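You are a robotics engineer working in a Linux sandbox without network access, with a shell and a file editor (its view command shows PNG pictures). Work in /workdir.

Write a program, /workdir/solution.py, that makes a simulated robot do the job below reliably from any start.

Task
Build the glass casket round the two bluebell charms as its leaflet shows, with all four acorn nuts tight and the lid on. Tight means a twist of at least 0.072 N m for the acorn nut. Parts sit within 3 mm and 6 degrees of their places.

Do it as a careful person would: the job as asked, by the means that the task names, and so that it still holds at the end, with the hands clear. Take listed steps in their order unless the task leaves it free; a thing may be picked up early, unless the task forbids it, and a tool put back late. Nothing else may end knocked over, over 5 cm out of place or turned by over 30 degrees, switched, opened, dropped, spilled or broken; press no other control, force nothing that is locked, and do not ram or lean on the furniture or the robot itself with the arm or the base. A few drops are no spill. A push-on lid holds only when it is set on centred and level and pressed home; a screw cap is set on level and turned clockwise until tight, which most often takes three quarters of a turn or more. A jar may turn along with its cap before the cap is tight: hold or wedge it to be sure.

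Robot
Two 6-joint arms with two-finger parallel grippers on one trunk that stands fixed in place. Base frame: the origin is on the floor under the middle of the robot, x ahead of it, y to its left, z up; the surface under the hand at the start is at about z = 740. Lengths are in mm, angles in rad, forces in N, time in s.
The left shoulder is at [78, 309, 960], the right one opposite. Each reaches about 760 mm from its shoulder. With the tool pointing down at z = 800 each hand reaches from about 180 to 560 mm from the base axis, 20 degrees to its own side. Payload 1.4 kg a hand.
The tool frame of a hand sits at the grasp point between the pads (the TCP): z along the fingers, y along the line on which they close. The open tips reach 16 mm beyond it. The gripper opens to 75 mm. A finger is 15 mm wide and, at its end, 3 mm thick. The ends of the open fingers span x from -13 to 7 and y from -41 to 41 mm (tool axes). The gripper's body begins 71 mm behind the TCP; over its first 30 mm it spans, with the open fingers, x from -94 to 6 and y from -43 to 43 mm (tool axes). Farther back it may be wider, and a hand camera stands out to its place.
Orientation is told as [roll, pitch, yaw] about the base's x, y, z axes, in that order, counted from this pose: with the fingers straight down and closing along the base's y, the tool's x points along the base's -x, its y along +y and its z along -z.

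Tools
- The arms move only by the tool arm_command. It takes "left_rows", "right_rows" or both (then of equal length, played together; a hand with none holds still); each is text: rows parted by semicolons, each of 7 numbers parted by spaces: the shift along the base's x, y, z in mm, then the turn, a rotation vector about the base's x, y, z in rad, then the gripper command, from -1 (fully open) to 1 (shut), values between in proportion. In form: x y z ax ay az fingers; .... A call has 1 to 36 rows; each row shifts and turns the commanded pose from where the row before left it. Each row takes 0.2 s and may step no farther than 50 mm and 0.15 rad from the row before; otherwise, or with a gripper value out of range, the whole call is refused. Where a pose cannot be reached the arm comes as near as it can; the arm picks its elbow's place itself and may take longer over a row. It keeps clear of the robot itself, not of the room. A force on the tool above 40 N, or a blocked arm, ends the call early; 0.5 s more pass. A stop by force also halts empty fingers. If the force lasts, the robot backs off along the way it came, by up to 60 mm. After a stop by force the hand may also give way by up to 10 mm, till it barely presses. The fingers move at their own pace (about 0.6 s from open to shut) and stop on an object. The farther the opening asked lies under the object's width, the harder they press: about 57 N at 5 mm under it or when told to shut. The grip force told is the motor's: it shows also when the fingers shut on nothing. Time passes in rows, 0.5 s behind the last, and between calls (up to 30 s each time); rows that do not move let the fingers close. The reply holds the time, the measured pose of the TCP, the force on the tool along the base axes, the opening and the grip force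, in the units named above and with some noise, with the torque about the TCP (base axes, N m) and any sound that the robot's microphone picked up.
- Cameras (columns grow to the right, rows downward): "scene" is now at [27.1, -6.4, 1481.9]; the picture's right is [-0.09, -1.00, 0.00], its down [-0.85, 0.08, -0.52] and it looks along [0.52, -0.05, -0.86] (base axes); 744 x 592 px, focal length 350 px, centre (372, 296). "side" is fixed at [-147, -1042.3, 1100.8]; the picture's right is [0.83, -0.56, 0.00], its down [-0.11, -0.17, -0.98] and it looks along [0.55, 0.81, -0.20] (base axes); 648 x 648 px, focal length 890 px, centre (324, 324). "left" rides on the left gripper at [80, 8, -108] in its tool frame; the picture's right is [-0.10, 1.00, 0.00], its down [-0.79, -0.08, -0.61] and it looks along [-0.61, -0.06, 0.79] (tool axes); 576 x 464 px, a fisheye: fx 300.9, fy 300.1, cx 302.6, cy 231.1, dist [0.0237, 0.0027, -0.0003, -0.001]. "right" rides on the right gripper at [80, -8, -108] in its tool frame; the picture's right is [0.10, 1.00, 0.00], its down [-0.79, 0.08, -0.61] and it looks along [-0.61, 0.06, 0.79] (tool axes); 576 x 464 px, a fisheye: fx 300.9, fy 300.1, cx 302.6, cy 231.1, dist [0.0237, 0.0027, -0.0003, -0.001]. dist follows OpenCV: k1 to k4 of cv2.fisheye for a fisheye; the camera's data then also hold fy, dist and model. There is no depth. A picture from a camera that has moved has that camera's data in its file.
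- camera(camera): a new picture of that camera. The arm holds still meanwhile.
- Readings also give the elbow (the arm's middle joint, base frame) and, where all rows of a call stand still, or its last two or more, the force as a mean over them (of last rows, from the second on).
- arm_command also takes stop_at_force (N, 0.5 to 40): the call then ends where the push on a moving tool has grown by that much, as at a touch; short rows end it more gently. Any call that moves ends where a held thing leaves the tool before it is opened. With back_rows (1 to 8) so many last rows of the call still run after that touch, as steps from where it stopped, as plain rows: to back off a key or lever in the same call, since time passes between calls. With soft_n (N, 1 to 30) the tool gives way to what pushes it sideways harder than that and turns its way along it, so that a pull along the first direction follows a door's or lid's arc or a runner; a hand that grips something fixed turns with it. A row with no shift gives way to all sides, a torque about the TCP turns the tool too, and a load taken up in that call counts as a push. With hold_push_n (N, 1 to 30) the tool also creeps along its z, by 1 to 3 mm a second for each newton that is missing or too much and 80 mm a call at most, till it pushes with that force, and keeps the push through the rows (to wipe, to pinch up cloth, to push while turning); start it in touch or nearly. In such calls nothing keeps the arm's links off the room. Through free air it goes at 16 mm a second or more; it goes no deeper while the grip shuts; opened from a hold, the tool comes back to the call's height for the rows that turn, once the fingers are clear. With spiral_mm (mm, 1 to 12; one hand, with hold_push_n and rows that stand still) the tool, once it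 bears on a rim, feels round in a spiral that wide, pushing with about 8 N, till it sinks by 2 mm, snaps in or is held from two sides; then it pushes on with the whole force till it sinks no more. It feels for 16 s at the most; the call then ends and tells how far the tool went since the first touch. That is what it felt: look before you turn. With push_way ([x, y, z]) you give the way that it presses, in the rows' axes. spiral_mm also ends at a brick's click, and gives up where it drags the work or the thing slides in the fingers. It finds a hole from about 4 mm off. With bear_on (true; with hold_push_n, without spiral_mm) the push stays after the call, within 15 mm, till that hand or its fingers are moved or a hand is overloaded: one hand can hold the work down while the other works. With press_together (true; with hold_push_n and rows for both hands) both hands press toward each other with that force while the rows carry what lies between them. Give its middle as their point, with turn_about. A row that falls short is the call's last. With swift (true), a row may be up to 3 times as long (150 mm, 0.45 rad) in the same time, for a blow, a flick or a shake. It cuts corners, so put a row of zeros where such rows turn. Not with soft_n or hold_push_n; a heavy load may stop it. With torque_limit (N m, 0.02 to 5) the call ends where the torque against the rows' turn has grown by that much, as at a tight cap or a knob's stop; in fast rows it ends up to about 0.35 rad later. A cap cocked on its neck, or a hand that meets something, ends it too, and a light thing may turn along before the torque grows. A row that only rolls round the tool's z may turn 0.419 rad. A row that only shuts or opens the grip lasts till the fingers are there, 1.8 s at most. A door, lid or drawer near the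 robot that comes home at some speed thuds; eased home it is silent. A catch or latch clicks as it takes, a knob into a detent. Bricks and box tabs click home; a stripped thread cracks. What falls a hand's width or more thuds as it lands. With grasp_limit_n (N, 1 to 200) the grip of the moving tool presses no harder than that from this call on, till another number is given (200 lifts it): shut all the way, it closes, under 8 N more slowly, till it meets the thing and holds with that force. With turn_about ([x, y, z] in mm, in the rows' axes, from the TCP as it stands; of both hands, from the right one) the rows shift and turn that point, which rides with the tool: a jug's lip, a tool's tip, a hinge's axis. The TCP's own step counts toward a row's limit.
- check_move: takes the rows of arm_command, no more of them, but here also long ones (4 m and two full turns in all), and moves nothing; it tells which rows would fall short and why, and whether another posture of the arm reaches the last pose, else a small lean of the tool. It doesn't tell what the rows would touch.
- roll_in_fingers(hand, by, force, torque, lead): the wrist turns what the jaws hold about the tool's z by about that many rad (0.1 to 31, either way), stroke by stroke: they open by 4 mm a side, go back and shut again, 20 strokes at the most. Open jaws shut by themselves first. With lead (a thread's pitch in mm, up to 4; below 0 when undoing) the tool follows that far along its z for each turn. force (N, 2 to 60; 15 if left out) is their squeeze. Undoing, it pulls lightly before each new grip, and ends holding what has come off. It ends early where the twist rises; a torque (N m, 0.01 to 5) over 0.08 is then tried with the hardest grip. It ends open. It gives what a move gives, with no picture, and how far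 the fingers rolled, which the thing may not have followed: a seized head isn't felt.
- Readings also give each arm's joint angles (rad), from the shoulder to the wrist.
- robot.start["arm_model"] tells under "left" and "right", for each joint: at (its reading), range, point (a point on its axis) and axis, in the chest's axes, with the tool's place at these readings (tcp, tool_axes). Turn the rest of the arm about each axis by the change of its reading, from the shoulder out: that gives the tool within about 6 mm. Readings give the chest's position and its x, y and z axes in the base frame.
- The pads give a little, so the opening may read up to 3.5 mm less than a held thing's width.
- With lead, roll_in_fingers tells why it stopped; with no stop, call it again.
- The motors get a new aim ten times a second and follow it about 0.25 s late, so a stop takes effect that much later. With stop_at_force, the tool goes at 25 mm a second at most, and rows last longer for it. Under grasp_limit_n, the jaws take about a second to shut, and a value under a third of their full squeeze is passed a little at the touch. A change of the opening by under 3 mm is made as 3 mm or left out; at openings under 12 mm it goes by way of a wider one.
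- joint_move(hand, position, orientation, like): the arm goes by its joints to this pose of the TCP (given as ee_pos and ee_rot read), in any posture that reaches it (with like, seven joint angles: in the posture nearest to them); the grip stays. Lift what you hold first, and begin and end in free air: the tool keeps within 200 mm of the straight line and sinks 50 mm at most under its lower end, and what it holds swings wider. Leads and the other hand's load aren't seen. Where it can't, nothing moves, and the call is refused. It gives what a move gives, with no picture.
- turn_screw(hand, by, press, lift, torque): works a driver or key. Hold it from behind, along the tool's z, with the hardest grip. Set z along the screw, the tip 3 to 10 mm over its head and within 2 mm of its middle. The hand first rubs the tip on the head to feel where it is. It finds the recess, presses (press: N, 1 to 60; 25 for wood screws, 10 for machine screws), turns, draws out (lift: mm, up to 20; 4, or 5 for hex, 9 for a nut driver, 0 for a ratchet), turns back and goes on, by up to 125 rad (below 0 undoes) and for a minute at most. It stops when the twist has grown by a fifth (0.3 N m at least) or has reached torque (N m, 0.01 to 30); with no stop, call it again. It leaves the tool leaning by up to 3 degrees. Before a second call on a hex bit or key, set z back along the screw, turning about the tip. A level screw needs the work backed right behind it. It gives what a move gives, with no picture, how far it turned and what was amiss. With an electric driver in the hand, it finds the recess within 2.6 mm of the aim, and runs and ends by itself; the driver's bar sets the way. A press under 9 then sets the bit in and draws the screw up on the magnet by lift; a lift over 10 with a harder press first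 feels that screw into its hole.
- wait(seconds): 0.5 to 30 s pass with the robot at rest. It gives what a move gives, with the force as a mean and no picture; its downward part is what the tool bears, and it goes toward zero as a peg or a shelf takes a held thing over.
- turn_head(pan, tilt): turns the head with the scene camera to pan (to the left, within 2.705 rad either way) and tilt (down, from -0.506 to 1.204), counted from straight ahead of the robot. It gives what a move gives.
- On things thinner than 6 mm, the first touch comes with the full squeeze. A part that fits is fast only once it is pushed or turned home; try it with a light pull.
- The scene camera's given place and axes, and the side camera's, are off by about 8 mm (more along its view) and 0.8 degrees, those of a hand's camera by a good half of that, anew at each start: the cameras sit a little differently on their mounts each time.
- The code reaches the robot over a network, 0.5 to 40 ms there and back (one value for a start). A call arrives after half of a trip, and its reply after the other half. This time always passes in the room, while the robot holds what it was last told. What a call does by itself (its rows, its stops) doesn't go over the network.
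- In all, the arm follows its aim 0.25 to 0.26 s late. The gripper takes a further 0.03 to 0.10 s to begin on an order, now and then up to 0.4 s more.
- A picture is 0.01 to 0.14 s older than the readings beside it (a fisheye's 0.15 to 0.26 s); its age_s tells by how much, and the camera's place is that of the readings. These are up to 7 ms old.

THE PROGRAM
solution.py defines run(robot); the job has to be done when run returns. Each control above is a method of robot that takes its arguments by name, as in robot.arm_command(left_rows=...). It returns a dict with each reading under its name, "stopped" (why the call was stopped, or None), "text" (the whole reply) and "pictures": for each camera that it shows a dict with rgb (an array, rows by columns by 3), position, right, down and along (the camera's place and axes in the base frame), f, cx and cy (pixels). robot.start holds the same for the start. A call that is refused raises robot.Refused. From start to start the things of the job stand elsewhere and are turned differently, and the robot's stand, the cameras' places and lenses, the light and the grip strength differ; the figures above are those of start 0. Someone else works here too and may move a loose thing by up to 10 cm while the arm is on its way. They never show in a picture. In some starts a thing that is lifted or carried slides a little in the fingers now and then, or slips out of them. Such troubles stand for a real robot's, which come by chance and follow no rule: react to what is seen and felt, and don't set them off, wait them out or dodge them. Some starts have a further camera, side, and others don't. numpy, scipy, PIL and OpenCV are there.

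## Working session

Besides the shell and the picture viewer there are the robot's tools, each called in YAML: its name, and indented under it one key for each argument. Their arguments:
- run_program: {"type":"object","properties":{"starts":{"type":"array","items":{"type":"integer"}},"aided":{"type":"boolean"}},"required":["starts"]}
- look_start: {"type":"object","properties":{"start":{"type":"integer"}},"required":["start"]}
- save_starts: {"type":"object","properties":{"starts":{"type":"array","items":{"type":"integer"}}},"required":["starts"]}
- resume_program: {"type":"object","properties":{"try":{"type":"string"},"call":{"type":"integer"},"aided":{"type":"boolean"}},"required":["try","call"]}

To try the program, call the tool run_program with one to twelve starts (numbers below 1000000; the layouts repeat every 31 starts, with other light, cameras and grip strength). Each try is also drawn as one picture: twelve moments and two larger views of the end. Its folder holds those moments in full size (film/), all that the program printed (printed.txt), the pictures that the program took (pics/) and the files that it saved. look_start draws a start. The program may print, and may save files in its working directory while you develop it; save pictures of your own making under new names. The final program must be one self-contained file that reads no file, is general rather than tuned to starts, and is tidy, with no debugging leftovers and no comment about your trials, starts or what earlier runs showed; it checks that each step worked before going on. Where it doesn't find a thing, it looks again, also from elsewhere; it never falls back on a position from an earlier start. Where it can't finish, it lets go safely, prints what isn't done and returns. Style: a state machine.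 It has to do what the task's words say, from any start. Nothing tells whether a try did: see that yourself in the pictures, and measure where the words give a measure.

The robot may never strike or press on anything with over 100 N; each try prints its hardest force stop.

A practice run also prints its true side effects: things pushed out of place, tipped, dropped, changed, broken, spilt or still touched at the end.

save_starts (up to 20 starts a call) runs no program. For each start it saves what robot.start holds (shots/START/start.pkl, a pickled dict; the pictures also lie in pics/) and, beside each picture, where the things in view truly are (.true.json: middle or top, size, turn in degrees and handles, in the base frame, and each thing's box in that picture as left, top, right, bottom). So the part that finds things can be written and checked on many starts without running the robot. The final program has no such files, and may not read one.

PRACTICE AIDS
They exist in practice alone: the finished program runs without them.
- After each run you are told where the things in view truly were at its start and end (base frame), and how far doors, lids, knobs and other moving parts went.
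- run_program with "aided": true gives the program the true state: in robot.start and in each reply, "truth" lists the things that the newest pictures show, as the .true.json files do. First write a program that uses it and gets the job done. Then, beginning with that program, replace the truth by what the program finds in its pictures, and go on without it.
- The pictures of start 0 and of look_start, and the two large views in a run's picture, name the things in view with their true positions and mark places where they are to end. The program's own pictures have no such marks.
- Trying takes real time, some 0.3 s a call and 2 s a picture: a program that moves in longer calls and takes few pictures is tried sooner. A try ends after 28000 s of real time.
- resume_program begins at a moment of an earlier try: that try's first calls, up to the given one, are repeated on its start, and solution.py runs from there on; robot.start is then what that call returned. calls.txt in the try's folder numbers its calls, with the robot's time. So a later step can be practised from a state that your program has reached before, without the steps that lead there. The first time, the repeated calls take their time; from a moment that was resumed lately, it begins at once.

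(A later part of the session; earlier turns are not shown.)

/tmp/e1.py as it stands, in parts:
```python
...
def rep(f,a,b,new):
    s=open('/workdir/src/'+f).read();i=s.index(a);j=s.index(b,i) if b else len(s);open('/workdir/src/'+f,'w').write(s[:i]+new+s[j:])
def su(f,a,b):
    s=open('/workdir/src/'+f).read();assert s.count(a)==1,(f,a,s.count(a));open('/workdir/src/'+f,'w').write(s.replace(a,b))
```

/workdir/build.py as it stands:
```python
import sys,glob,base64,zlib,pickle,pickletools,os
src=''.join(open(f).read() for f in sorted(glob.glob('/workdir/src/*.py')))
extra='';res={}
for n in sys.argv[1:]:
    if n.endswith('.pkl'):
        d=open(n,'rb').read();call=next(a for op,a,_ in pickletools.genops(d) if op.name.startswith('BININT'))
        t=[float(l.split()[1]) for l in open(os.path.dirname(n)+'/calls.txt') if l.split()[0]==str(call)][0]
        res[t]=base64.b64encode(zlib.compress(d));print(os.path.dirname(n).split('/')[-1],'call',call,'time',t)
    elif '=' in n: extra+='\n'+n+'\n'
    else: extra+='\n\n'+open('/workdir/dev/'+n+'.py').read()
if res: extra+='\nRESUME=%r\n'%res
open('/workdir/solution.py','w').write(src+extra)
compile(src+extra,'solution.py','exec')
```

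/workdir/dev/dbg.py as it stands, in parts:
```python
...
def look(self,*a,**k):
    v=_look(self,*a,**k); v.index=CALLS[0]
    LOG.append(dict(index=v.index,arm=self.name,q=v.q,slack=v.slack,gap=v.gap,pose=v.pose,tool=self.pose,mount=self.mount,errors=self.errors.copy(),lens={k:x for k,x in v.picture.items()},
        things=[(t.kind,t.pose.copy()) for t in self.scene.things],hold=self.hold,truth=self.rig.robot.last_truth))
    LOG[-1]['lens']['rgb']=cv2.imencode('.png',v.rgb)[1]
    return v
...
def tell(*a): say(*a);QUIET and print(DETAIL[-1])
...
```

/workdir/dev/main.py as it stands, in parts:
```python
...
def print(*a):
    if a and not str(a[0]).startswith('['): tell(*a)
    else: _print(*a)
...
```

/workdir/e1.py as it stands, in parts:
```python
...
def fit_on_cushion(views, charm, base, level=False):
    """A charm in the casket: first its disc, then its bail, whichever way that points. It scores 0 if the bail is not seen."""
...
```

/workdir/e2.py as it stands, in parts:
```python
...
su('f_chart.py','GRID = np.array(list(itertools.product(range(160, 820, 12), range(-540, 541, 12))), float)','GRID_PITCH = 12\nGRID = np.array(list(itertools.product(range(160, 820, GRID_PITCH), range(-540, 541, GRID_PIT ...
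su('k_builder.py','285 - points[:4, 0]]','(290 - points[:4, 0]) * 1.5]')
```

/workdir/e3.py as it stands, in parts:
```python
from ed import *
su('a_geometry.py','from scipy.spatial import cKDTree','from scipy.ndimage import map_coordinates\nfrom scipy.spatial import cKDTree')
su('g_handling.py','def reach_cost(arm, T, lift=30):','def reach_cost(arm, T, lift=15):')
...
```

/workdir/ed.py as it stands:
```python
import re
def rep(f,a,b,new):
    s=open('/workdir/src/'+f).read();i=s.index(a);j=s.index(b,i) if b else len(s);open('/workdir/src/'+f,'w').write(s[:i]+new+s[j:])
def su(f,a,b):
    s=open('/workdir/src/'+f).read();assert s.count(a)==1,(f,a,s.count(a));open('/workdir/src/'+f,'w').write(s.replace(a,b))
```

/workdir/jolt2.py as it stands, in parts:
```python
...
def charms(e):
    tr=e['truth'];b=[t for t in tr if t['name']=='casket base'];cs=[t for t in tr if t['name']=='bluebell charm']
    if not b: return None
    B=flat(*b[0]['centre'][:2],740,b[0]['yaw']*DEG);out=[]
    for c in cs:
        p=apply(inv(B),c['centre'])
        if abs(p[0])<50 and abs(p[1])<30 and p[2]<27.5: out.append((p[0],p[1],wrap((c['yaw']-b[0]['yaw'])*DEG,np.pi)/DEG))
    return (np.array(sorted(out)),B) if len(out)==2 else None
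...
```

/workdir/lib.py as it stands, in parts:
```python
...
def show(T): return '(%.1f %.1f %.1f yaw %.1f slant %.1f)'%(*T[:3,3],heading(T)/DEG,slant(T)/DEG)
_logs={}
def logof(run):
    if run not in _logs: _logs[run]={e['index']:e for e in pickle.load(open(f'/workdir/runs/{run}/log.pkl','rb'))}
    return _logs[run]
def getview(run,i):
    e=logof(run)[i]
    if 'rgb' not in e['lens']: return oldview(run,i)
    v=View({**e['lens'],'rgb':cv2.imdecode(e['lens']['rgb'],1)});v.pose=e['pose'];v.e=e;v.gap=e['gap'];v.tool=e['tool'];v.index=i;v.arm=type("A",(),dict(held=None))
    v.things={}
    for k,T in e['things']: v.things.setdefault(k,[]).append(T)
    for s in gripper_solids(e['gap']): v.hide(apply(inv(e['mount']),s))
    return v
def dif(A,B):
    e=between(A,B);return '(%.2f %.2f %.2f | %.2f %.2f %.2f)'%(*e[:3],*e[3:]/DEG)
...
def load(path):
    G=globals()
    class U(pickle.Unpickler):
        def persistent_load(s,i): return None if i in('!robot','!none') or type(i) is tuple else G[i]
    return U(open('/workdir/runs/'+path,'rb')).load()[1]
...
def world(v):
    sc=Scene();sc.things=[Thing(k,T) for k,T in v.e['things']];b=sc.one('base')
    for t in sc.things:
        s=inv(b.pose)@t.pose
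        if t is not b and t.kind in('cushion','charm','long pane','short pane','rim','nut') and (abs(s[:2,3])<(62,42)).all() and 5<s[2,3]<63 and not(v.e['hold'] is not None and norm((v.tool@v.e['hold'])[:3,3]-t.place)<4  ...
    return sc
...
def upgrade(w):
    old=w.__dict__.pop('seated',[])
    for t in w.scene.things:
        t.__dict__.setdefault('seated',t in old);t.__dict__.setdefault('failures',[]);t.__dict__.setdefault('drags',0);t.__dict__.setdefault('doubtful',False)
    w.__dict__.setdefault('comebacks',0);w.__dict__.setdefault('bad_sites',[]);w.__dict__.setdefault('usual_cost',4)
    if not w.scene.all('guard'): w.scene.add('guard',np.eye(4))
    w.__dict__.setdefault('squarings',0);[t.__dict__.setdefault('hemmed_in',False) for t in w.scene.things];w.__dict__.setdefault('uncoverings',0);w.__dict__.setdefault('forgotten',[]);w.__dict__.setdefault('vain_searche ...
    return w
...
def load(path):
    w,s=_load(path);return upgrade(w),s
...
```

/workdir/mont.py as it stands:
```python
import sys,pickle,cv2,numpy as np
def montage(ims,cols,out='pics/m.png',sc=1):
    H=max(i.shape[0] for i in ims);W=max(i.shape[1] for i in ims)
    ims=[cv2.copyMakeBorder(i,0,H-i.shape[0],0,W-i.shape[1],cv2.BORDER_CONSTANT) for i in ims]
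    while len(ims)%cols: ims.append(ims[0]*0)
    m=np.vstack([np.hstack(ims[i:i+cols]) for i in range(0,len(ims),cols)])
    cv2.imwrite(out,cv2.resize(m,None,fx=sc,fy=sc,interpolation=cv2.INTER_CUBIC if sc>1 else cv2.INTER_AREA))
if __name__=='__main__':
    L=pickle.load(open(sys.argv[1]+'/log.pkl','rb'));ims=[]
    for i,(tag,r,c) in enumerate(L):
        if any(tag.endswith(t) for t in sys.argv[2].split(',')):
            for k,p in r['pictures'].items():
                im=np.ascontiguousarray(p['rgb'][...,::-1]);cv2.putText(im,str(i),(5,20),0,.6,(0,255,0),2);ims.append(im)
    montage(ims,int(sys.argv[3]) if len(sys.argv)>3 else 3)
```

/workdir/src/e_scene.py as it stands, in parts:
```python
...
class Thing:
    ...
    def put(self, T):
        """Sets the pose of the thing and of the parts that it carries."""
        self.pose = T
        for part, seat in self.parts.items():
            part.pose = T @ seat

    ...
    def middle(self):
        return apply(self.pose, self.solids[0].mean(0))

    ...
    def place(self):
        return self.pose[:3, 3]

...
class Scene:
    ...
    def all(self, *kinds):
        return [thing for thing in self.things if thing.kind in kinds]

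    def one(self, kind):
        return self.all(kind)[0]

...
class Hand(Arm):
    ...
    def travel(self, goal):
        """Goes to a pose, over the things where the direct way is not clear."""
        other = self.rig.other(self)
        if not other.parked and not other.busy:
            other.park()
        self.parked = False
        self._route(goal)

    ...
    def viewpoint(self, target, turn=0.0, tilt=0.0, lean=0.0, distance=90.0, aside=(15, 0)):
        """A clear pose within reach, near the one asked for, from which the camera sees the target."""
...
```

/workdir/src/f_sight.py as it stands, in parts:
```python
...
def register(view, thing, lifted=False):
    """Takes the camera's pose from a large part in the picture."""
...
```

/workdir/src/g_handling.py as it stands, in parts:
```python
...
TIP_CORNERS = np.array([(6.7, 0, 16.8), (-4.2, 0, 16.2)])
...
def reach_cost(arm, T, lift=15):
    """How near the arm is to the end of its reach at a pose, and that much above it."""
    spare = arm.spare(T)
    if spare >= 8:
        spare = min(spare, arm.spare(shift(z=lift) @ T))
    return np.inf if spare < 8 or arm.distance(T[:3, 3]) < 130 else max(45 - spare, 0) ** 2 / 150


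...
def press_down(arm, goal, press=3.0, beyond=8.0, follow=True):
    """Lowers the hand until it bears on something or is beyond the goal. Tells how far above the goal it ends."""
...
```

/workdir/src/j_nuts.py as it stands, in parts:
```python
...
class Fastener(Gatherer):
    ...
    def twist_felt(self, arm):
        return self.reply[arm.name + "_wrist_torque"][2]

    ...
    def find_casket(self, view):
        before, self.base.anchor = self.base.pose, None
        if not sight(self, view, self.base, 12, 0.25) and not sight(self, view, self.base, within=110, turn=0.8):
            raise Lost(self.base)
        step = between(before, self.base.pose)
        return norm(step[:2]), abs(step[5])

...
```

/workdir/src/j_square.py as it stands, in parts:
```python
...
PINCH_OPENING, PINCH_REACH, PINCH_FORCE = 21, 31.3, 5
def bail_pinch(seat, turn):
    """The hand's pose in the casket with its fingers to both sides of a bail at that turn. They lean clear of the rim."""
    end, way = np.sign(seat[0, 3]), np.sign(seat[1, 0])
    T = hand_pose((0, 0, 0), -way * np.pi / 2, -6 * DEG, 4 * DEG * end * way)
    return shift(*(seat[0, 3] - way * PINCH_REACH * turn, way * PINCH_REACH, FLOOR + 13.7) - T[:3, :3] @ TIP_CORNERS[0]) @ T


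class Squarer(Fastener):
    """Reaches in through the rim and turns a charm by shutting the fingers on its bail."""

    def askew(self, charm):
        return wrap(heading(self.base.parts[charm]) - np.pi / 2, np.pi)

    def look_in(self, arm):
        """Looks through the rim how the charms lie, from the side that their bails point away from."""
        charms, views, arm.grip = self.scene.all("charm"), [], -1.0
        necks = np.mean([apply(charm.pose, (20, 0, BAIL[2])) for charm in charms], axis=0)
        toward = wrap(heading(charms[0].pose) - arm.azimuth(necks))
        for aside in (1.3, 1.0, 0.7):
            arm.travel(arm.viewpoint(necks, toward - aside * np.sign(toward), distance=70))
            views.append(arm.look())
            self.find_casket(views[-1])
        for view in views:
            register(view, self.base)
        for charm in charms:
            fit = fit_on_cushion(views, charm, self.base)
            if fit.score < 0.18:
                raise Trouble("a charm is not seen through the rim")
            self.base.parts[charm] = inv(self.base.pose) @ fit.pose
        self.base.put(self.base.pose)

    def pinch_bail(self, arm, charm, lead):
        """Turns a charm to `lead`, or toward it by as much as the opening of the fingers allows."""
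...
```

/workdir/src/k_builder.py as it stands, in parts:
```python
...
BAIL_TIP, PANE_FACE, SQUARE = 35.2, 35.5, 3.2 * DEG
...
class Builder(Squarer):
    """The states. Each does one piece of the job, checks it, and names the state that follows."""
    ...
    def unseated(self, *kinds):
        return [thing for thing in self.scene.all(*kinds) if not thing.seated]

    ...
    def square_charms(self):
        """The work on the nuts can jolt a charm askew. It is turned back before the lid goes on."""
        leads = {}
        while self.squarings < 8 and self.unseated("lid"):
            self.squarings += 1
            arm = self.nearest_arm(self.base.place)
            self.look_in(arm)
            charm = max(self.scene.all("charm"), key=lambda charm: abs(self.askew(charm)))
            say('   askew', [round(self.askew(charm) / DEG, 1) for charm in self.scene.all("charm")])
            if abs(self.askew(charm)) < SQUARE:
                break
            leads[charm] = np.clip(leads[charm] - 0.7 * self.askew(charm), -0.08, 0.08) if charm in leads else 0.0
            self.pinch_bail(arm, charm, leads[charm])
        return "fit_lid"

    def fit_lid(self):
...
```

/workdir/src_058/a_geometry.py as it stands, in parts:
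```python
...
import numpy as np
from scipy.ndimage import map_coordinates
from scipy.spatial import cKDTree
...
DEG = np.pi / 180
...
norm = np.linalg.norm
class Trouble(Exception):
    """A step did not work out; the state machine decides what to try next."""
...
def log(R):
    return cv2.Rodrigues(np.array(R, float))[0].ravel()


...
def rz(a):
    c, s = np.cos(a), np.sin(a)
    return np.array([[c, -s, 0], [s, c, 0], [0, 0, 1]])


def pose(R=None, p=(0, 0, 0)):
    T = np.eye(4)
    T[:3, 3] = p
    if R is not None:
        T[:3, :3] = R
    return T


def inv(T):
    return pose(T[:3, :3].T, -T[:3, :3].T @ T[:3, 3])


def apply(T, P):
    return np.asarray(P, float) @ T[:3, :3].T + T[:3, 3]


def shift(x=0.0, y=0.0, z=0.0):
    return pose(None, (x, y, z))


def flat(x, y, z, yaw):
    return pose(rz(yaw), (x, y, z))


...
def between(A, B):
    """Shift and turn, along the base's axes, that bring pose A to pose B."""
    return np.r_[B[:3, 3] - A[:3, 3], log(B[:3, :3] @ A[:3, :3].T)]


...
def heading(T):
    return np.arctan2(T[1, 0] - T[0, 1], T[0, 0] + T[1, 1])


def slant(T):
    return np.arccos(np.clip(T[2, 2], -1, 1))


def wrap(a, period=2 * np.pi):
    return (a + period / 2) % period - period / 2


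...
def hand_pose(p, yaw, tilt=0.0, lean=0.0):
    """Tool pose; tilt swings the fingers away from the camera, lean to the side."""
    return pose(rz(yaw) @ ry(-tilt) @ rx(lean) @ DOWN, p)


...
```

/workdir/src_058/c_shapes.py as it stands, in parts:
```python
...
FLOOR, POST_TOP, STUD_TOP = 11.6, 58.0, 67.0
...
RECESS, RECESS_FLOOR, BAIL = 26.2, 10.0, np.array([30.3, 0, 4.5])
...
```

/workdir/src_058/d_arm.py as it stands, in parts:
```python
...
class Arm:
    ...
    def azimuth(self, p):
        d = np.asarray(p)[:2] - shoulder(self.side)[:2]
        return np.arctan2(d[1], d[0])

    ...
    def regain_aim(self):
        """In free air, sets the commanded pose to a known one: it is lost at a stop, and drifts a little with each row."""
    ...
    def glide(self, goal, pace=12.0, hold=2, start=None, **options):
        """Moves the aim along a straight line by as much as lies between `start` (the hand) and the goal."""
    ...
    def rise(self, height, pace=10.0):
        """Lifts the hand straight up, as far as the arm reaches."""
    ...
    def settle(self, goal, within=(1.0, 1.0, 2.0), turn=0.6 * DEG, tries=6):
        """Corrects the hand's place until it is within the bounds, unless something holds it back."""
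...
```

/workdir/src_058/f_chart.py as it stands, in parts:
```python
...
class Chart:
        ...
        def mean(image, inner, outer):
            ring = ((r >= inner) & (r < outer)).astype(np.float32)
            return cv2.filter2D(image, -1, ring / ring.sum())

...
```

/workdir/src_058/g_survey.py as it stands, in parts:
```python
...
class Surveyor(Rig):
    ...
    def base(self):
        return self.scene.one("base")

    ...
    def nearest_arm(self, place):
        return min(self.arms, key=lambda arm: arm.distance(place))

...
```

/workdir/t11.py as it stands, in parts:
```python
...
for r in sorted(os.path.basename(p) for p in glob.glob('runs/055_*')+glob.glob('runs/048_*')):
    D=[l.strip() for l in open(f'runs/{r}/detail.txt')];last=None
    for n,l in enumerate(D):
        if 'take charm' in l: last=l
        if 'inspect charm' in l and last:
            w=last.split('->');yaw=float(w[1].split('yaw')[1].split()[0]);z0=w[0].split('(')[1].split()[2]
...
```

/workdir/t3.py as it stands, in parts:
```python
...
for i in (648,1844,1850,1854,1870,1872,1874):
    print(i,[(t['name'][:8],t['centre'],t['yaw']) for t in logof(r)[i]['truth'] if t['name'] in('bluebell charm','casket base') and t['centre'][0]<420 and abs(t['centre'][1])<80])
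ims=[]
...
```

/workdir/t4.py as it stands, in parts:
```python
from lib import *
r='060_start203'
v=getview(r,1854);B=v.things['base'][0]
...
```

```bash
cd /workdir && export OMP_NUM_THREADS=1 && cat >> e1.py <<'EOF'
su('a_geometry.py','import map_coordinates','import gaussian_filter1d, map_coordinates')
su('j_square.py','fit_on_cushion(views, charm, self.base)','fit_on_cushion(views, charm, self.base, level=True)')
rep('j_square.py','    end, way = np.sign','\n\nclass Squarer','''    way = np.sign(seat[1, 0])
    x = seat[0, 3] - way * PINCH_REACH * turn
    T = hand_pose((0, 0, 0), -way * np.pi / 2, -4 * DEG, np.clip((abs(x) - 23.3) / 37, 0.07, 0.18) * np.sign(x) * way)
    tips = np.vstack([TIP_CORNERS + (0, side * PINCH_OPENING / 2, 0) for side in (1, -1)]) @ T[:3, :3].T
    return shift(*(x, way * PINCH_REACH) - tips[::2, :2].mean(0), FLOOR + 12.3 - tips[:, 2].min()) @ T
''')
EOF
python3 e1.py && cat > t2.py <<'EOF'
from lib import *
import lib
lib.say=lambda *a:None
r='060_start203'
M=[];_g=gaussian_filter1d
def g(*a,**k):
    m=_g(*a,**k);M.append(m.max());return m
lib.gaussian_filter1d=g
for t in (-7,0,7,14): print(show(bail_pinch(flat(26.2,-.7,21.6,-np.pi/2),t*DEG)),show(bail_pinch(flat(-26.2,.7,21.6,np.pi/2),t*DEG)))
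for ii in((643,645,648),(1840,1842,1844),(1846,1848,1850),(1870,1872,1874)):
    vs=[getview(r,i) for i in ii];sc=world(vs[-1]);b=sc.one('base')
    for v in vs: register(v,b)
    for ch in sc.all('charm'): f=fit_on_cushion(vs,ch,b,True);print(ii,show(inv(b.pose)@f.pose),round(f.score,2),round(M[-1],2))
rows=[]
for r in sys.argv[1:]:
    L=logof(r);idx=sorted(L)
    for l in open(f'runs/{r}/detail.txt'):
        if 'inspect charm' not in l: continue
        c=int(l[1:l.index(']')]);ii=[i for i in idx if i<=c][-2:]
        vs=[getview(r,i) for i in ii];sc=world(vs[-1]);b=sc.one('base')
        tr=L[ii[-1]]['truth'];tb=[t for t in tr if t['name']=='casket base']
        if not tb: continue
        B=flat(*tb[0]['centre'][:2],740,tb[0]['yaw']*DEG);B=min([B,B@pose(rz(np.pi))],key=lambda A:abs(between(A,b.pose)[5]))
        try:
            for v in vs: register(v,b)
        except Lost: continue
        for ch,s in b.parts.items():
            if ch.kind!='charm': continue
            tc=[t for t in tr if t['name']=='bluebell charm' and norm((apply(inv(B),t['centre'])-apply(s,(0,0,0)))[:2])<16]
            if not tc: continue
            f=fit_on_cushion(vs,ch,b);S=inv(b.pose)@f.pose
            e=wrap(heading(S)-(tc[0]['yaw']*DEG+np.pi/2-heading(B)),np.pi)/DEG
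            rows.append((e,f.score,M[-1],tc[0]['tilt'],slant(S)/DEG,S[2,3]-21.6))
            if abs(e)>1.7 or tc[0]['tilt']>1 or slant(S)>2.5*DEG or abs(S[2,3]-21.6)>1.1 or M[-1]<.3: print(r[-3:],c,np.array(rows[-1]))
    lib._logs.clear()
R=np.array(rows);R=R[R[:,3]<2];print(len(R));print(np.percentile(abs(R),[0,10,50,90,100],0))
EOF
python3 t2.py $(ls runs | grep ^055)
```

```text
(21.2 -23.4 41.0 yaw -179.8 slant 174.3) (-21.2 23.4 41.0 yaw 0.2 slant 174.3)
(24.9 -23.4 41.1 yaw -173.4 slant 174.0) (-24.9 23.4 41.1 yaw 6.6 slant 174.0)
(27.0 -23.5 42.0 yaw -132.3 slant 168.9) (-27.0 23.5 42.0 yaw 47.7 slant 168.9)
(30.8 -23.5 42.0 yaw -132.3 slant 168.9) (-30.8 23.5 42.0 yaw 47.7 slant 168.9)
(643, 645, 648) (27.3 -0.4 21.6 yaw -88.1 slant 0.1) 0.55 0.72
(643, 645, 648) (-25.9 -0.3 21.4 yaw -91.1 slant 0.1) 0.51 0.73
(1840, 1842, 1844) (26.5 -0.8 21.8 yaw -89.0 slant 0.0) 0.47 0.9
(1840, 1842, 1844) (-26.5 0.2 21.8 yaw -91.0 slant 0.1) 0.48 0.88
(1846, 1848, 1850) (26.9 -0.3 21.6 yaw -89.0 slant 0.1) 0.49 0.94
(1846, 1848, 1850) (-26.2 0.2 21.6 yaw -91.0 slant 0.1) 0.45 0.96
(1870, 1872, 1874) (25.7 -0.8 21.8 yaw -89.0 slant 0.2) 0.39 0.93
(1870, 1872, 1874) (-26.4 0.1 21.4 yaw -94.0 slant 0.1) 0.45 0.85
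188 410 [-0.96  0.67  0.56  5.    5.01  1.26]
198 362 [-0.5   0.49  0.56  5.    5.29  1.43]
199 228 [ 0.66  0.49  0.54  0.    3.29 -1.84]
199 228 [0.5  0.49 0.51 5.   3.15 1.2 ]
199 261 [ 1.15  0.49  0.27  0.    3.45 -1.19]
201 210 [-0.5   0.55  0.64  5.    3.81  0.73]
201 276 [-0.5   0.61  0.57  5.    5.08  1.07]
201 358 [-0.5   0.65  0.61  7.    6.39  1.22]
201 424 [-1.    0.59  0.67  0.    0.65 -1.2 ]
205 324 [-0.05  0.55  0.61  5.    5.65  0.89]
211 217 [0.5  0.58 0.54 5.   3.97 0.84]
212 348 [1.42 0.   0.1  0.   0.28 0.99]
213 306 [1.39 0.5  0.29 0.   5.41 1.13]
43
[[0.   0.   0.1  0.   0.22 0.01]
 [0.   0.5  0.38 0.   0.33 0.21]
 [0.5  0.57 0.58 0.   0.87 0.51]
 [1.01 0.62 0.66 0.   1.91 0.98]
 [1.42 0.69 0.7  0.   5.41 1.84]]
```

```bash
cd /workdir && cat > e1.py <<'EOF'
from ed import *
su('f_small.py','(1, -0.75, 0)','(1, -0.65, 0)')
su('f_small.py','merits.max() > 0.1\n','merits.max() > 0.08\n')
EOF
python3 e1.py
cat > dev/exp.py <<'EOF'
_sq=Builder.square_charms
def tr(self,label):
    T=self.robot.last_truth
    b=min([t for t in T if t['name']=='casket base'] or [dict(centre=[0,0,0],yaw=0)],key=lambda t:norm(np.array(t['centre'][:2])-self.base.place[:2]))
    cs=[t for t in T if t['name']=='bluebell charm' and norm(np.array(t['centre'][:2])-self.base.place[:2])<60]
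    tell(label,'seen',[(round(self.base.parts[c][0,3]),float(round(self.askew(c)/DEG,1))) for c in self.scene.all('charm')],'true',b['centre'][:2],b['yaw'],[(t['centre'][2],round(wrap((t['yaw']-b['yaw'])*DEG,np.pi)/DEG),t.get('tilt')) for t in cs],[l.split('] ')[1].strip() for l in DETAIL[-22:] if ' pinch' in l][-2:])
def square_charms(self):
  try:
    arm=self.nearest_arm(self.base.place)
    self.look_in(arm);tr(self,'start')
    a,b=self.scene.all('charm')
    for c,l in((a,7),(b,7),(a,12),(b,12)):
        self.pinch_bail(arm,c,l*DEG);self.look_in(arm);tr(self,'after %d'%l)
    _li=Squarer.look_in
    def li(s,arm): _li(s,arm);tr(s,'look')
    Squarer.look_in=li
    _sq(self)
  except Exception: tell(traceback.format_exc()[-500:])
  return None
Builder.square_charms=square_charms
EOF
python3 build.py dbg runs/055_start203/ck_0640_fit_nuts.pkl QUIET=True MAXSET=0 'START_AT="square_charms"' 'STOP_AT="fit_lid"' exp main; python3 lint.py | grep -v ^unused
```

```text
055_start203 call 640 time 949.2
undefined traceback in step
set()
```

resume_program:
  try: "055_start203"
  call: 640
  aided: true

```text
start 203: the simulator could not run this start; take another
```

```bash
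cd /workdir; ls runs | tail -4; ls runs/061* 2>/dev/null | head; ls runs/060_start203 | grep ck_ | tail -22 | tr '\n' ' '; df -h /workdir | tail -1; free -g | head -2
```

```text
059_start240
059_start245
059_start246
060_start203
ck_0648_gather_nuts.pkl ck_0648_recover.pkl ck_0648_return_rack.pkl ck_0788_fit_nuts.pkl ck_0940_fit_nuts.pkl ck_1085_fit_nuts.pkl ck_1159_bring_back.pkl ck_1171_fit_nuts.pkl ck_1171_tighten_nuts.pkl ck_1836_square_charms.pkl ck_1844_check_parts.pkl ck_1844_fit_charms.pkl ck_1844_fit_cushion.pkl ck_1844_fit_nuts.pkl ck_1844_fit_panes.pkl ck_1844_fit_rim.pkl ck_1844_gather_nuts.pkl ck_1844_recover.pkl ck_1844_return_rack.pkl ck_1844_square_charms.pkl ck_1844_tighten_nuts.pkl ck_1874_recover.pkl /dev/vda        252G  9.1G   73G  12% /
               total        used        free      shared  buff/cache   available
Mem:               3           0           2           0           1           3
```

```bash
cd /workdir && for r in runs/055_*; do echo $r $(ls $r | grep -m1 'fit_nuts') $(grep 'take charm' $r/detail.txt | tail -1 | sed 's/.*->//' | cut -c1-50); done
```

```text
runs/055_start188 ck_0707_fit_nuts.pkl (329.0 -45.9 761.5 yaw 179.4 slant 0.0)
runs/055_start198 ck_0730_fit_nuts.pkl (370.8 35.8 762.1 yaw -180.0 slant 0.0)
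runs/055_start199 ck_0560_fit_nuts.pkl (413.2 32.4 761.7 yaw 179.3 slant 0.0)
runs/055_start201 ck_0736_fit_nuts.pkl (372.1 45.7 761.8 yaw -179.4 slant 0.0)
runs/055_start202 ck_0592_fit_nuts.pkl (370.4 35.0 762.0 yaw 179.9 slant 0.0)
runs/055_start203 ck_0583_fit_nuts.pkl (369.4 -17.3 761.8 yaw 180.0 slant 0.0)
runs/055_start205 ck_0622_fit_nuts.pkl (329.2 16.0 762.0 yaw -180.0 slant 0.0)
runs/055_start206 ck_0706_fit_nuts.pkl (409.7 34.4 762.1 yaw -0.3 slant 0.0)
runs/055_start208 ck_0922_fit_nuts.pkl (375.5 -65.4 762.0 yaw 15.2 slant 0.0)
runs/055_start211 ck_0730_fit_nuts.pkl (381.3 35.0 761.8 yaw 179.8 slant 0.0)
runs/055_start212 ck_0690_fit_nuts.pkl (369.8 35.8 762.0 yaw -0.6 slant 0.0)
runs/055_start213 ck_0593_fit_nuts.pkl (370.2 35.7 761.9 yaw 179.2 slant 0.0)
```

```bash
cd /workdir && python3 build.py dbg runs/055_start199/ck_0560_fit_nuts.pkl QUIET=True MAXSET=0 'START_AT="square_charms"' 'STOP_AT="fit_lid"' exp main
```

```text
055_start199 call 560 time 830.6
```

resume_program:
  try: "055_start199"
  call: 560
  aided: true

```text
start 199: the program ran to its end; ended at 1392 s after 404 calls; force stops 0; side effects: none; picture: runs/062_start199/film.png
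truly, at the start (base frame, mm): casket base middle [639.0, 39.0, 773.0], turned -91.0 degrees; velvet cushion middle [515.0, 82.0, 746.0], turned -53.0 degrees; bluebell charm middle [447.0, -189.0, 746.0], turned 3.0 degrees; bluebell charm middle [442.0, -317.0, 754.0], turned 144.0 degrees; long pane middle [610.0, 239.0, 771.0], turned -102.0 degrees; short pane middle [563.0, 249.0, 771.0], turned -102.0 degrees; long pane middle [516.0, 259.0, 771.0], turned -102.0 degrees; short pane middle [469.0, 269.0, 771.0], turned -102.0 degrees; casket rim middle [602.0, -145.0, 759.0], turned -76.0 degrees; casket lid middle [423.0, -80.0, 753.0], turned 128.0 degrees; acorn nut middle [443.0, -228.0, 749.0], turned 90.0 degrees; acorn nut middle [389.0, -248.0, 747.0], turned 115.0 degrees; acorn nut middle [619.0, -316.0, 755.0], turned -113.0 degrees; acorn nut middle [526.0, -303.0, 755.0], turned -68.0 degrees; glass pearl middle [510.0, -495.0, 755.0], turned 0.0 degrees; faceted bead middle [510.0, -445.0, 758.0], turned 0.0 degrees
truly, at the end (base frame, mm): casket base middle [411.0, 6.0, 773.0], turned -90.0 degrees; velvet cushion middle [410.0, 5.0, 758.0], turned -90.0 degrees; bluebell charm middle [401.0, -24.0, 767.0], turned 106.0 degrees; bluebell charm middle [402.0, 36.0, 767.0], turned 55.0 degrees; long pane middle [448.0, 6.0, 775.0], turned 90.0 degrees; short pane middle [410.0, -51.0, 775.0], turned -179.0 degrees; long pane middle [374.0, 6.0, 775.0], turned -90.0 degrees; short pane middle [410.0, 63.0, 775.0], turned 0.0 degrees; casket rim middle [410.0, 7.0, 800.0], turned -90.0 degrees; casket lid middle [423.0, -408.0, 753.0], turned 104.0 degrees; acorn nut middle [443.0, -228.0, 749.0], turned 90.0 degrees; acorn nut middle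 [389.0, -248.0, 747.0], turned 115.0 degrees; acorn nut middle [618.0, -315.0, 754.0], turned 160.0 degrees; acorn nut middle [525.0, -304.0, 754.0], turned -159.0 degrees; pane board middle [537.0, 255.0, 750.0], turned -102.0 degrees; rim board middle [602.0, -145.0, 748.0], turned -76.0 degrees
[568] start seen [(-27, -1.1), (26, -0.1)] true [412.0, 5.0] -91.0 [(767.0, -1, 0), (767.0, 1, 0)] []
[608] after 7 seen [(-26, 9.8), (25, 0.3)] true [412.0, 5.0] -91.0 [(767.0, 10, 0), (767.0, 0, 0)] ['pinch -0.24 (0.65 -0.07 -0.24 | 0.02 -0.12 -0.14) 9.94', 'pinched (-1.43 0.50 0.07 | -0.03 0.27 0.21) 0.0']
[641] after 7 seen [(-27, 8.8), (26, 16.8)] true [412.0, 5.0] -91.0 [(767.0, 10, 0), (767.0, 13, 0)] ['pinch 0.48 (0.33 -0.41 0.48 | 0.12 0.13 -0.06) 8.63', 'pinched (-1.16 0.89 2.90 | 0.53 0.69 -0.09) 0.0']
[674] after 12 seen [(-28, 15.4), (26, 16.9)] true [412.0, 5.0] -91.0 [(767.0, 16, 0), (767.0, 13, 0)] ['pinch 0.62 (-0.26 -0.44 0.62 | 0.06 -0.01 0.07) 9.97', 'pinched (-1.57 1.51 1.35 | 0.40 0.09 -0.01) 0.0']
[710] after 12 seen [(-28, 15.7), (25, -34.8)] true [411.0, 5.0] -90.0 [(767.0, 15, 0), (767.0, -36, 0)] ['pinch 0.58 (0.18 0.30 0.58 | 0.07 -0.14 0.12) 9.42', 'pinched (-1.65 1.15 1.29 | 0.19 0.25 0.13) 0.0']
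[716] look seen [(-27, 15.4), (25, -34.6)] true [411.0, 5.0] -90.0 [(767.0, 15, 0), (767.0, -36, 0)] ['pinch 0.58 (0.18 0.30 0.58 | 0.07 -0.14 0.12) 9.42', 'pinched (-1.65 1.15 1.29 | 0.19 0.25 0.13) 0.0']
[750] look seen [(-28, 15.7), (25, -34.3)] true [411.0, 5.0] -90.0 [(767.0, 15, 0), (767.0, -36, 0)] ['pinch 5.87 (1.38 -2.24 5.87 | -0.36 -0.46 -0.06) 10.46']
[780] look seen [(-28, 15.3), (25, -34.2)] true [411.0, 6.0] -90.0 [(767.0, 15, 0), (767.0, -36, 0)] ['pinch 3.63 (1.37 -1.61 3.63 | -0.25 -0.23 0.11) 9.02']
[813] look seen [(-28, 16.2), (25, -34.3)] true [411.0, 6.0] -90.0 [(767.0, 16, 0), (767.0, -35, 0)] ['pinch 5.94 (1.21 -1.57 5.94 | -0.34 -0.29 -0.11) 12.73']
[843] look seen [(-28, 15.8), (25, -34.2)] true [411.0, 6.0] -90.0 [(767.0, 16, 0), (767.0, -35, 0)] ['pinch 6.14 (1.39 -1.64 6.14 | -0.43 -0.25 -0.23) 8.74']
[879] look seen [(-28, 15.8), (25, -34.7)] true [411.0, 6.0] -90.0 [(767.0, 16, 0), (767.0, -35, 0)] ['pinch 5.89 (0.98 -1.36 5.89 | -0.17 -0.01 -0.17) 12.67']
[912] look seen [(-27, 15.9), (25, -34.1)] true [411.0, 6.0] -90.0 [(767.0, 16, 0), (767.0, -35, 0)] ['pinch 6.19 (2.00 -1.80 6.19 | -0.34 -0.27 -0.04) 13.67']
[942] look seen [(-28, 16.0), (25, -34.5)] true [411.0, 6.0] -90.0 [(767.0, 16, 0), (767.0, -35, 0)] ['pinch 5.8 (1.51 -1.82 5.80 | -0.04 -0.10 -0.04) 12.35']
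[964] END None setbacks 0 tight 0 seated 8
```

```bash
cd /workdir && export OMP_NUM_THREADS=1 && grep -n "^FINGER_INNER\|^FINGER_OUTER" -A1 src/c_shapes.py && grep -n "def hand_pose" -A5 src/*.py && grep -n "def charm_shape\|def disc_shape" -A12 src/c_shapes.py; python3 - <<'EOF'
import pickle
L=pickle.load(open('/workdir/runs/062_start199/log.pkl','rb'))
print([t for t in L[2]['truth'] if 'charm' in t['name']][0])
EOF
```

```text
123:FINGER_INNER = np.array([(5.78, 0.19, 15.71), (-4.23, 0.2, 15.88), (-16.82, 0.22, 2.19), (-49.52, 2.44, -33.7)])
124:FINGER_OUTER = np.array([(6.71, 2.53, 16.95), (6.77, 7.67, -11.6), (6.85, 15.44, -30.44),
125-                         (6.67, 23.58, -49.58), (3.13, 26.12, -64.26)])
src/a_geometry.py:126:def hand_pose(p, yaw, tilt=0.0, lean=0.0):
src/a_geometry.py-127-    """Tool pose; tilt swings the fingers away from the camera, lean to the side."""
src/a_geometry.py-128-    return pose(rz(yaw) @ ry(-tilt) @ rx(lean) @ DOWN, p)
src/a_geometry.py-129-
src/a_geometry.py-130-
src/a_geometry.py-131-# ---------------------------------------------------------------- arm kinematics
75:def disc_shape():
76-    shape = Convex(turned(((0, 16.4), (0.6, 17), (7.35, 17), (7.75, 16.6))))
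77-    shape.circle((0, 0, 7.75), 14.7, 24)
78-    return shape
79-
80-
81-def nut_shape():
82-    shape = Convex(turned(NUT_PROFILE))
83-    shape.box((-6, -6, -1), (6, 6, 17))
84-    return shape
85-
86-
87-def add_bail(shape):
{'name': 'bluebell charm', 'centre': [403.0, -21.0, 767.0], 'size': [34.0, 52.0, 12.0], 'yaw': 88.0, 'tilt': 0, 'foot_top_z': [761.0, 773.0]}
```

```bash
cd /workdir && export OMP_NUM_THREADS=1 && cat > t10.py <<'EOF'
from lib import *
from scipy.optimize import differential_evolution
F=[]
for h in np.r_[np.arange(0,12,.7),np.arange(12,60,1.5)]:
    rear=-4.3-np.interp(h,(0,14,50,66),(0,12.7,45.7,67.7))-HULL*min(h*.06,2.5) if (HULL:=1) else 0;thick=2.8+.315*h
    F+=[(x,s*y,16.5-h) for x,y in list(zip(np.linspace(rear,6.8,12),np.interp(np.linspace(rear,6.8,12),(rear,min(rear+25,-4.3),6.8),(max(2.8,.35*thick),thick,thick))))+[(6.8,thick/2),(6.8,0),(rear,0)] for s in(1,-1)]
F=np.array(F)
# frame: casket, charm centre at (26.2,.5), bail toward +y; z above cushion top
def room(P):
    z=P[:,2]
    pane=np.where(z<34.4,np.minimum(35.5-abs(P[:,1]),55.5-P[:,0]),99).min()
    d=np.minimum(31-abs(P[:,1]),51-P[:,0]);dz=np.maximum(np.maximum(34.4-z,z-38.4),0)
    rim=(np.hypot(np.maximum(d,0),dz)+np.minimum(d,0)*(dz==0)).min()
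    disc=99
    for cx in(26.2,-26.2):
        r=np.hypot(P[:,0]-cx,P[:,1]-.5);top=5.75+4.25*np.clip(1-(r/15)**2,0,1)
        a,b=r-17,z-top;disc=min(disc,np.where((a>0)&(b>0),np.hypot(a,b),np.maximum(a,b)).min())
    return pane,rim,disc
def place(p,side):
    yaw,tilt,lean,y=p
    R=hand_pose((0,0,0),(-90+yaw)*DEG,tilt*DEG,lean*DEG);P=apply(R,F);z=-P[:,2].min();P[:,2]+=z
    low=P[P[:,2]<2.5];k=np.argmin(side*low[:,0]+.3*abs(low[:,1]-low[:,1].max()))
    P[:,1]+=y-low[:,1].max();low=P[P[:,2]<2.5]
    use=low[low[:,1]>low[:,1].max()-3];P[:,0]-=side*(side*use[:,0]).min()
    return P,use
def merit(p,side,th,show=False):
    P,use=place(p,side);out=[]
    for x in(3.5,4.9+2+th*.54): out.append(room(P+(26.2+side*x,0,0)))
    out=np.min(out,0)
    if show: print(side,th,np.round(p,1),'pane rim disc',out)
    return -min(out[0],out[1]+.5,out[2])+.015*np.hypot(p[1],p[2])+.002*abs(p[0])
for side in(1,-1):
  for th in(10,):
    for ymin in(29,31):
        r=differential_evolution(merit,[(-90,90),(-30,40),(-35,35),(ymin,34)],args=(side,th),popsize=10,maxiter=35,seed=1,polish=False);merit(r.x,side,th,True)
    merit(np.array([0,-6,side*-12.,32.5]),side,th,True);merit(np.array([0,-6,side*12.,32.5]),side,th,True)
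EOF
time python3 t10.py
```

```text
1 10 [30.2  4.2 34.3 32.7] pane rim disc [2.17 0.49 0.93]
1 10 [30.5  4.3 34.7 32.8] pane rim disc [2.07 0.5  1.  ]
1 10 [  0.   -6.  -12.   32.5] pane rim disc [ -8.6  -15.42  -0.32]
1 10 [ 0.  -6.  12.  32.5] pane rim disc [ 3.    2.01 -0.93]
-1 10 [-78.4 -12.6 -22.4  29.2] pane rim disc [4.32 3.76 4.28]
-1 10 [-87.3  -6.9 -24.4  31.1] pane rim disc [3.95 3.44 3.94]
-1 10 [ 0.  -6.  12.  32.5] pane rim disc [ 3.    2.01 -0.32]
-1 10 [  0.   -6.  -12.   32.5] pane rim disc [ 3.    2.01 -0.93]
real	0m2.529s
user	0m2.353s
sys	0m0.079s
```

```bash
cd /workdir && cp src/j_square.py old_j_square.txt && cat > src/j_square.py <<'EOF'


# ---------------------------------------------------------------- charms that have turned in their recesses

DIAL_OPENING, DIAL_STROKE = 27, 20 * DEG


class Squarer(Fastener):
    """Reaches in through the rim and turns a charm like a dial, with both fingertips resting on its edge."""

    def askew(self, charm):
        return wrap(heading(self.base.parts[charm]) - np.pi / 2, np.pi)

    def look_in(self, arm):
        """Looks through the rim how the charms lie, from the side that their bails point away from."""
        charms, views, arm.grip = self.scene.all("charm"), [], -1.0
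        necks = np.mean([apply(charm.pose, (20, 0, BAIL[2])) for charm in charms], axis=0)
        toward = wrap(heading(charms[0].pose) - arm.azimuth(necks))
        for aside in (1.3, 1.0, 0.7):
            arm.travel(arm.viewpoint(necks, toward - aside * np.sign(toward), distance=70))
            views.append(arm.look())
            self.find_casket(views[-1])
        for view in views:
            register(view, self.base)
        for charm in charms:
            fit = fit_on_cushion(views, charm, self.base, level=True)
            if fit.score < 0.18:
                raise Trouble("a charm is not seen through the rim")
            self.base.parts[charm] = inv(self.base.pose) @ fit.pose
        self.base.put(self.base.pose)

    def on_charm(self, charm, turn, height=0.0):
        """Pose of a hand with its fingertips that high over a charm's edge. The fingers' backs face the casket's middle."""
        x, y, _ = self.base.parts[charm][:3, 3]
        T = hand_pose((0, 0, 0), np.pi * (x > 0) + turn)
        return self.base.pose @ shift(x, y, FLOOR + RECESS_FLOOR + 7.75 + height) @ T @ shift(*-TIP_CORNERS.mean(0))

    def dial(self, charm, turn):
        """Turns a charm by that much. Gives the arm that did it."""
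        arm = min(self.arms, key=lambda arm: reach_cost(arm, self.on_charm(charm, 0)))
        arm.grip = 1 - DIAL_OPENING / 37.5
        arm.travel(self.on_charm(charm, -turn / 2, 58))
        arm.regain_aim()
        for _ in range(2):
            self.find_casket(arm.look())
            arm.settle(self.on_charm(charm, -turn / 2, 42), (1, 1, 2.5), 0.7 * DEG)
        goal, self.base.anchor = self.on_charm(charm, -turn / 2), None
        for height in (20, 7):
            arm.glide(shift(z=height) @ goal, pace=6, hold=1)
            arm.settle(shift(z=height) @ goal, (0.8, 0.8, 2.5), 0.7 * DEG, 3)
        high = press_down(arm, goal, 0, beyond=3)
        say('   dial', high, dif(goal, arm.pose), arm.push, arm.force)
        if abs(high) < 3:
            axis = shift(*apply(arm.pose, TIP_CORNERS.mean(0)))
            arm.glide(axis @ pose(rz(turn)) @ inv(axis) @ arm.pose, pace=4)
            say('   dialled', dif(goal, arm.pose), arm.push, arm.force, self.twist_felt(arm))
        arm.rise(55, 6)
        return arm
EOF
cat > e1.py <<'EOF'
from ed import *
rep('k_builder.py','        leads = {}\n','        return "fit_lid"','''        arm = self.nearest_arm(self.base.place)
        while self.squarings < 8 and self.unseated("lid"):
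            self.squarings += 1
            self.look_in(arm)
            charm = max(self.scene.all("charm"), key=lambda charm: abs(self.askew(charm)))
            say('   askew', [round(self.askew(charm) / DEG, 1) for charm in self.scene.all("charm")])
            if abs(self.askew(charm)) < SQUARE:
                break
            arm = self.dial(charm, np.clip(-self.askew(charm), -DIAL_STROKE, DIAL_STROKE))
''')
EOF
python3 e1.py; grep -n "def reach_cost" -A10 src/*.py | head -14
cat > dev/exp.py <<'EOF'
_sq=Builder.square_charms
def tr(self,label):
    T=self.robot.last_truth
    b=min([t for t in T if t['name']=='casket base'] or [dict(centre=[0,0,0],yaw=0)],key=lambda t:norm(np.array(t['centre'][:2])-self.base.place[:2]))
    cs=[t for t in T if t['name']=='bluebell charm' and norm(np.array(t['centre'][:2])-self.base.place[:2])<60]
    tell(label,'seen',[float(round(self.askew(c)/DEG,1)) for c in self.scene.all('charm')],'true',b['centre'][:2],b['yaw'],[(t['centre'][2],round(wrap((t['yaw']-b['yaw'])*DEG,np.pi)/DEG),t.get('tilt')) for t in cs],[l.split('] ')[1].strip() for l in DETAIL[-16:] if ' dial' in l][-2:])
def square_charms(self):
  try:
    arm=self.nearest_arm(self.base.place)
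    self.look_in(arm);tr(self,'start')
    a,b=self.scene.all('charm')
    for c,l in((a,8),(b,-12)):
        arm=self.dial(c,l*DEG);self.look_in(arm);tr(self,'after %d'%l)
    _li=Squarer.look_in
    def li(s,arm): _li(s,arm);tr(s,'look')
    Squarer.look_in=li
    self.squarings=3
    _sq(self)
  except Exception: tell(traceback.format_exc()[-500:])
  return None
Builder.square_charms=square_charms
EOF
python3 build.py dbg runs/055_start199/ck_0560_fit_nuts.pkl QUIET=True MAXSET=0 'START_AT="square_charms"' 'STOP_AT="fit_lid"' exp main; python3 lint.py | grep -v ^unused
cat > t4.py <<'EOF'
from lib import *
w=load('055_start199/ck_0560_fit_nuts.pkl')[0];upgrade(w)
for c in w.scene.all('charm'):
    T=w.on_charm(c,0);print(show(inv(w.base.pose)@T),(inv(w.base.pose)@T)[:3,0],w.base.parts[c][:3,3],[reach_cost(a,T) for a in w.arms])
EOF
python3 t4.py
```

```text
src/g_handling.py:117:def reach_cost(arm, T, lift=15):
src/g_handling.py-118-    """How near the arm is to the end of its reach at a pose, and that much above it."""
src/g_handling.py-119-    spare = arm.spare(T)
src/g_handling.py-120-    if spare >= 8:
src/g_handling.py-121-        spare = min(spare, arm.spare(shift(z=lift) @ T))
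src/g_handling.py-122-    return np.inf if spare < 8 or arm.distance(T[:3, 3]) < 130 else max(45 - spare, 0) ** 2 / 150
src/g_handling.py-123-
src/g_handling.py-124-
src/g_handling.py-125-def seating_cost(arm, T):
src/g_handling.py-126-    return 2 * reach_cost(arm, T, 60)
src/g_handling.py-127-
055_start199 call 560 time 830.6
undefined traceback in step
set()
(-25.5 -0.4 45.9 yaw 90.0 slant 180.0) [-1.  0.  0.] [-26.72  -0.38  21.33] [inf, np.float64(0.11930442485595587)]
(25.1 0.7 45.9 yaw -90.0 slant 180.0) [ 1. -0.  0.] [26.39  0.68 21.44] [0.0, inf]
```

resume_program:
  try: "055_start199"
  call: 560
  aided: true

```text
start 199: the program ran to its end; ended at 1049 s after 142 calls; force stops 0; side effects: none; picture: runs/063_start199/film.png
truly, at the start (base frame, mm): casket base middle [639.0, 39.0, 773.0], turned -91.0 degrees; velvet cushion middle [515.0, 82.0, 746.0], turned -53.0 degrees; bluebell charm middle [447.0, -189.0, 746.0], turned 3.0 degrees; bluebell charm middle [442.0, -317.0, 754.0], turned 144.0 degrees; long pane middle [610.0, 239.0, 771.0], turned -102.0 degrees; short pane middle [563.0, 249.0, 771.0], turned -102.0 degrees; long pane middle [516.0, 259.0, 771.0], turned -102.0 degrees; short pane middle [469.0, 269.0, 771.0], turned -102.0 degrees; casket rim middle [602.0, -145.0, 759.0], turned -76.0 degrees; casket lid middle [423.0, -80.0, 753.0], turned 128.0 degrees; acorn nut middle [443.0, -228.0, 749.0], turned 90.0 degrees; acorn nut middle [389.0, -248.0, 747.0], turned 115.0 degrees; acorn nut middle [619.0, -316.0, 755.0], turned -113.0 degrees; acorn nut middle [526.0, -303.0, 755.0], turned -68.0 degrees; glass pearl middle [510.0, -495.0, 755.0], turned 0.0 degrees; faceted bead middle [510.0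, -445.0, 758.0], turned 0.0 degrees
truly, at the end (base frame, mm): casket base middle [412.0, 5.0, 773.0], turned -91.0 degrees; velvet cushion middle [412.0, 6.0, 758.0], turned -91.0 degrees; bluebell charm middle [404.0, -21.0, 767.0], turned 89.0 degrees; bluebell charm middle [403.0, 33.0, 767.0], turned 88.0 degrees; long pane middle [449.0, 5.0, 775.0], turned 89.0 degrees; short pane middle [411.0, -51.0, 775.0], turned 180.0 degrees; long pane middle [375.0, 6.0, 775.0], turned -91.0 degrees; short pane middle [412.0, 63.0, 775.0], turned -1.0 degrees; casket rim middle [412.0, 6.0, 800.0], turned -90.0 degrees; casket lid middle [423.0, -408.0, 753.0], turned 104.0 degrees; acorn nut middle [443.0, -228.0, 749.0], turned 90.0 degrees; acorn nut middle [389.0, -248.0, 747.0], turned 115.0 degrees; acorn nut middle [618.0, -315.0, 754.0], turned 160.0 degrees; acorn nut middle [525.0, -304.0, 754.0], turned -159.0 degrees; rim board middle [602.0, -145.0, 748.0], turned -76.0 degrees; pane board middle [537.0, 255.0, 750.0], turned -102.0 degrees
[568] start seen [-1.1, -0.6] true [412.0, 5.0] -91.0 [(767.0, -1, 0), (767.0, 1, 0)] []
[589] after 8 seen [0.0, -1.0] true [412.0, 5.0] -91.0 [(767.0, 1, 0), (767.0, 1, 0)] ['dial -0.9 (0.18 0.87 -0.90 | -0.18 -0.07 0.17) 8.96 [-1.2  0.   2.6]', 'dialled (1.67 0.96 -1.04 | -0.10 -0.31 7.69) 8.78 [0.8 1.  3.']
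[613] after -12 seen [-0.1, -4.1] true [412.0, 5.0] -91.0 [(767.0, 0, 0), (767.0, -2, 0)] ['dial -0.68 (0.20 -0.66 -0.68 | -0.23 -0.15 0.07) 8.51 [ 1.2 -1.8  4.6]', 'dialled (1.17 -0.13 -0.42 | -0.66 -0.42 -11.40) 8.76 [-1.2  0.9  3.3']
[619] look seen [-0.0, -4.0] true [412.0, 5.0] -91.0 [(767.0, 0, 0), (767.0, -2, 0)] []
[651] look seen [-0.1, -4.1] true [412.0, 5.0] -91.0 [(767.0, 0, 0), (767.0, -2, 0)] ['dial -0.45 (0.73 -0.66 -0.45 | -0.16 -0.23 0.21) 9.56 [-1.8  0.8  4.1]', 'dialled (0.85 -0.10 -0.34 | 0.09 -0.40 3.33) 9.68 [-1.5  0.6  2.3']
[678] look seen [-0.1, -4.1] true [412.0, 5.0] -91.0 [(767.0, 0, 0), (767.0, -2, 0)] ['dial -0.96 (0.74 -0.56 -0.96 | -0.13 0.00 -0.02) 8.97 [-1.5  0.6  3.6]', 'dialled (0.77 0.12 -1.05 | 0.18 -0.10 3.18) 8.89 [-1.5  0.9  3.6']
[702] look seen [-0.6, -3.1] true [412.0, 5.0] -91.0 [(767.0, 0, 0), (767.0, -1, 0)] ['dial -0.44 (-0.02 -0.59 -0.44 | -0.30 -0.35 -0.16) 9.75 [ 1.2 -0.7  4.1]', 'dialled (-0.14 -0.65 -0.34 | 0.13 -0.53 3.29) 9.87 [ 0.  -1.   4.4']
[702] END None setbacks 0 tight 0 seated 8
```

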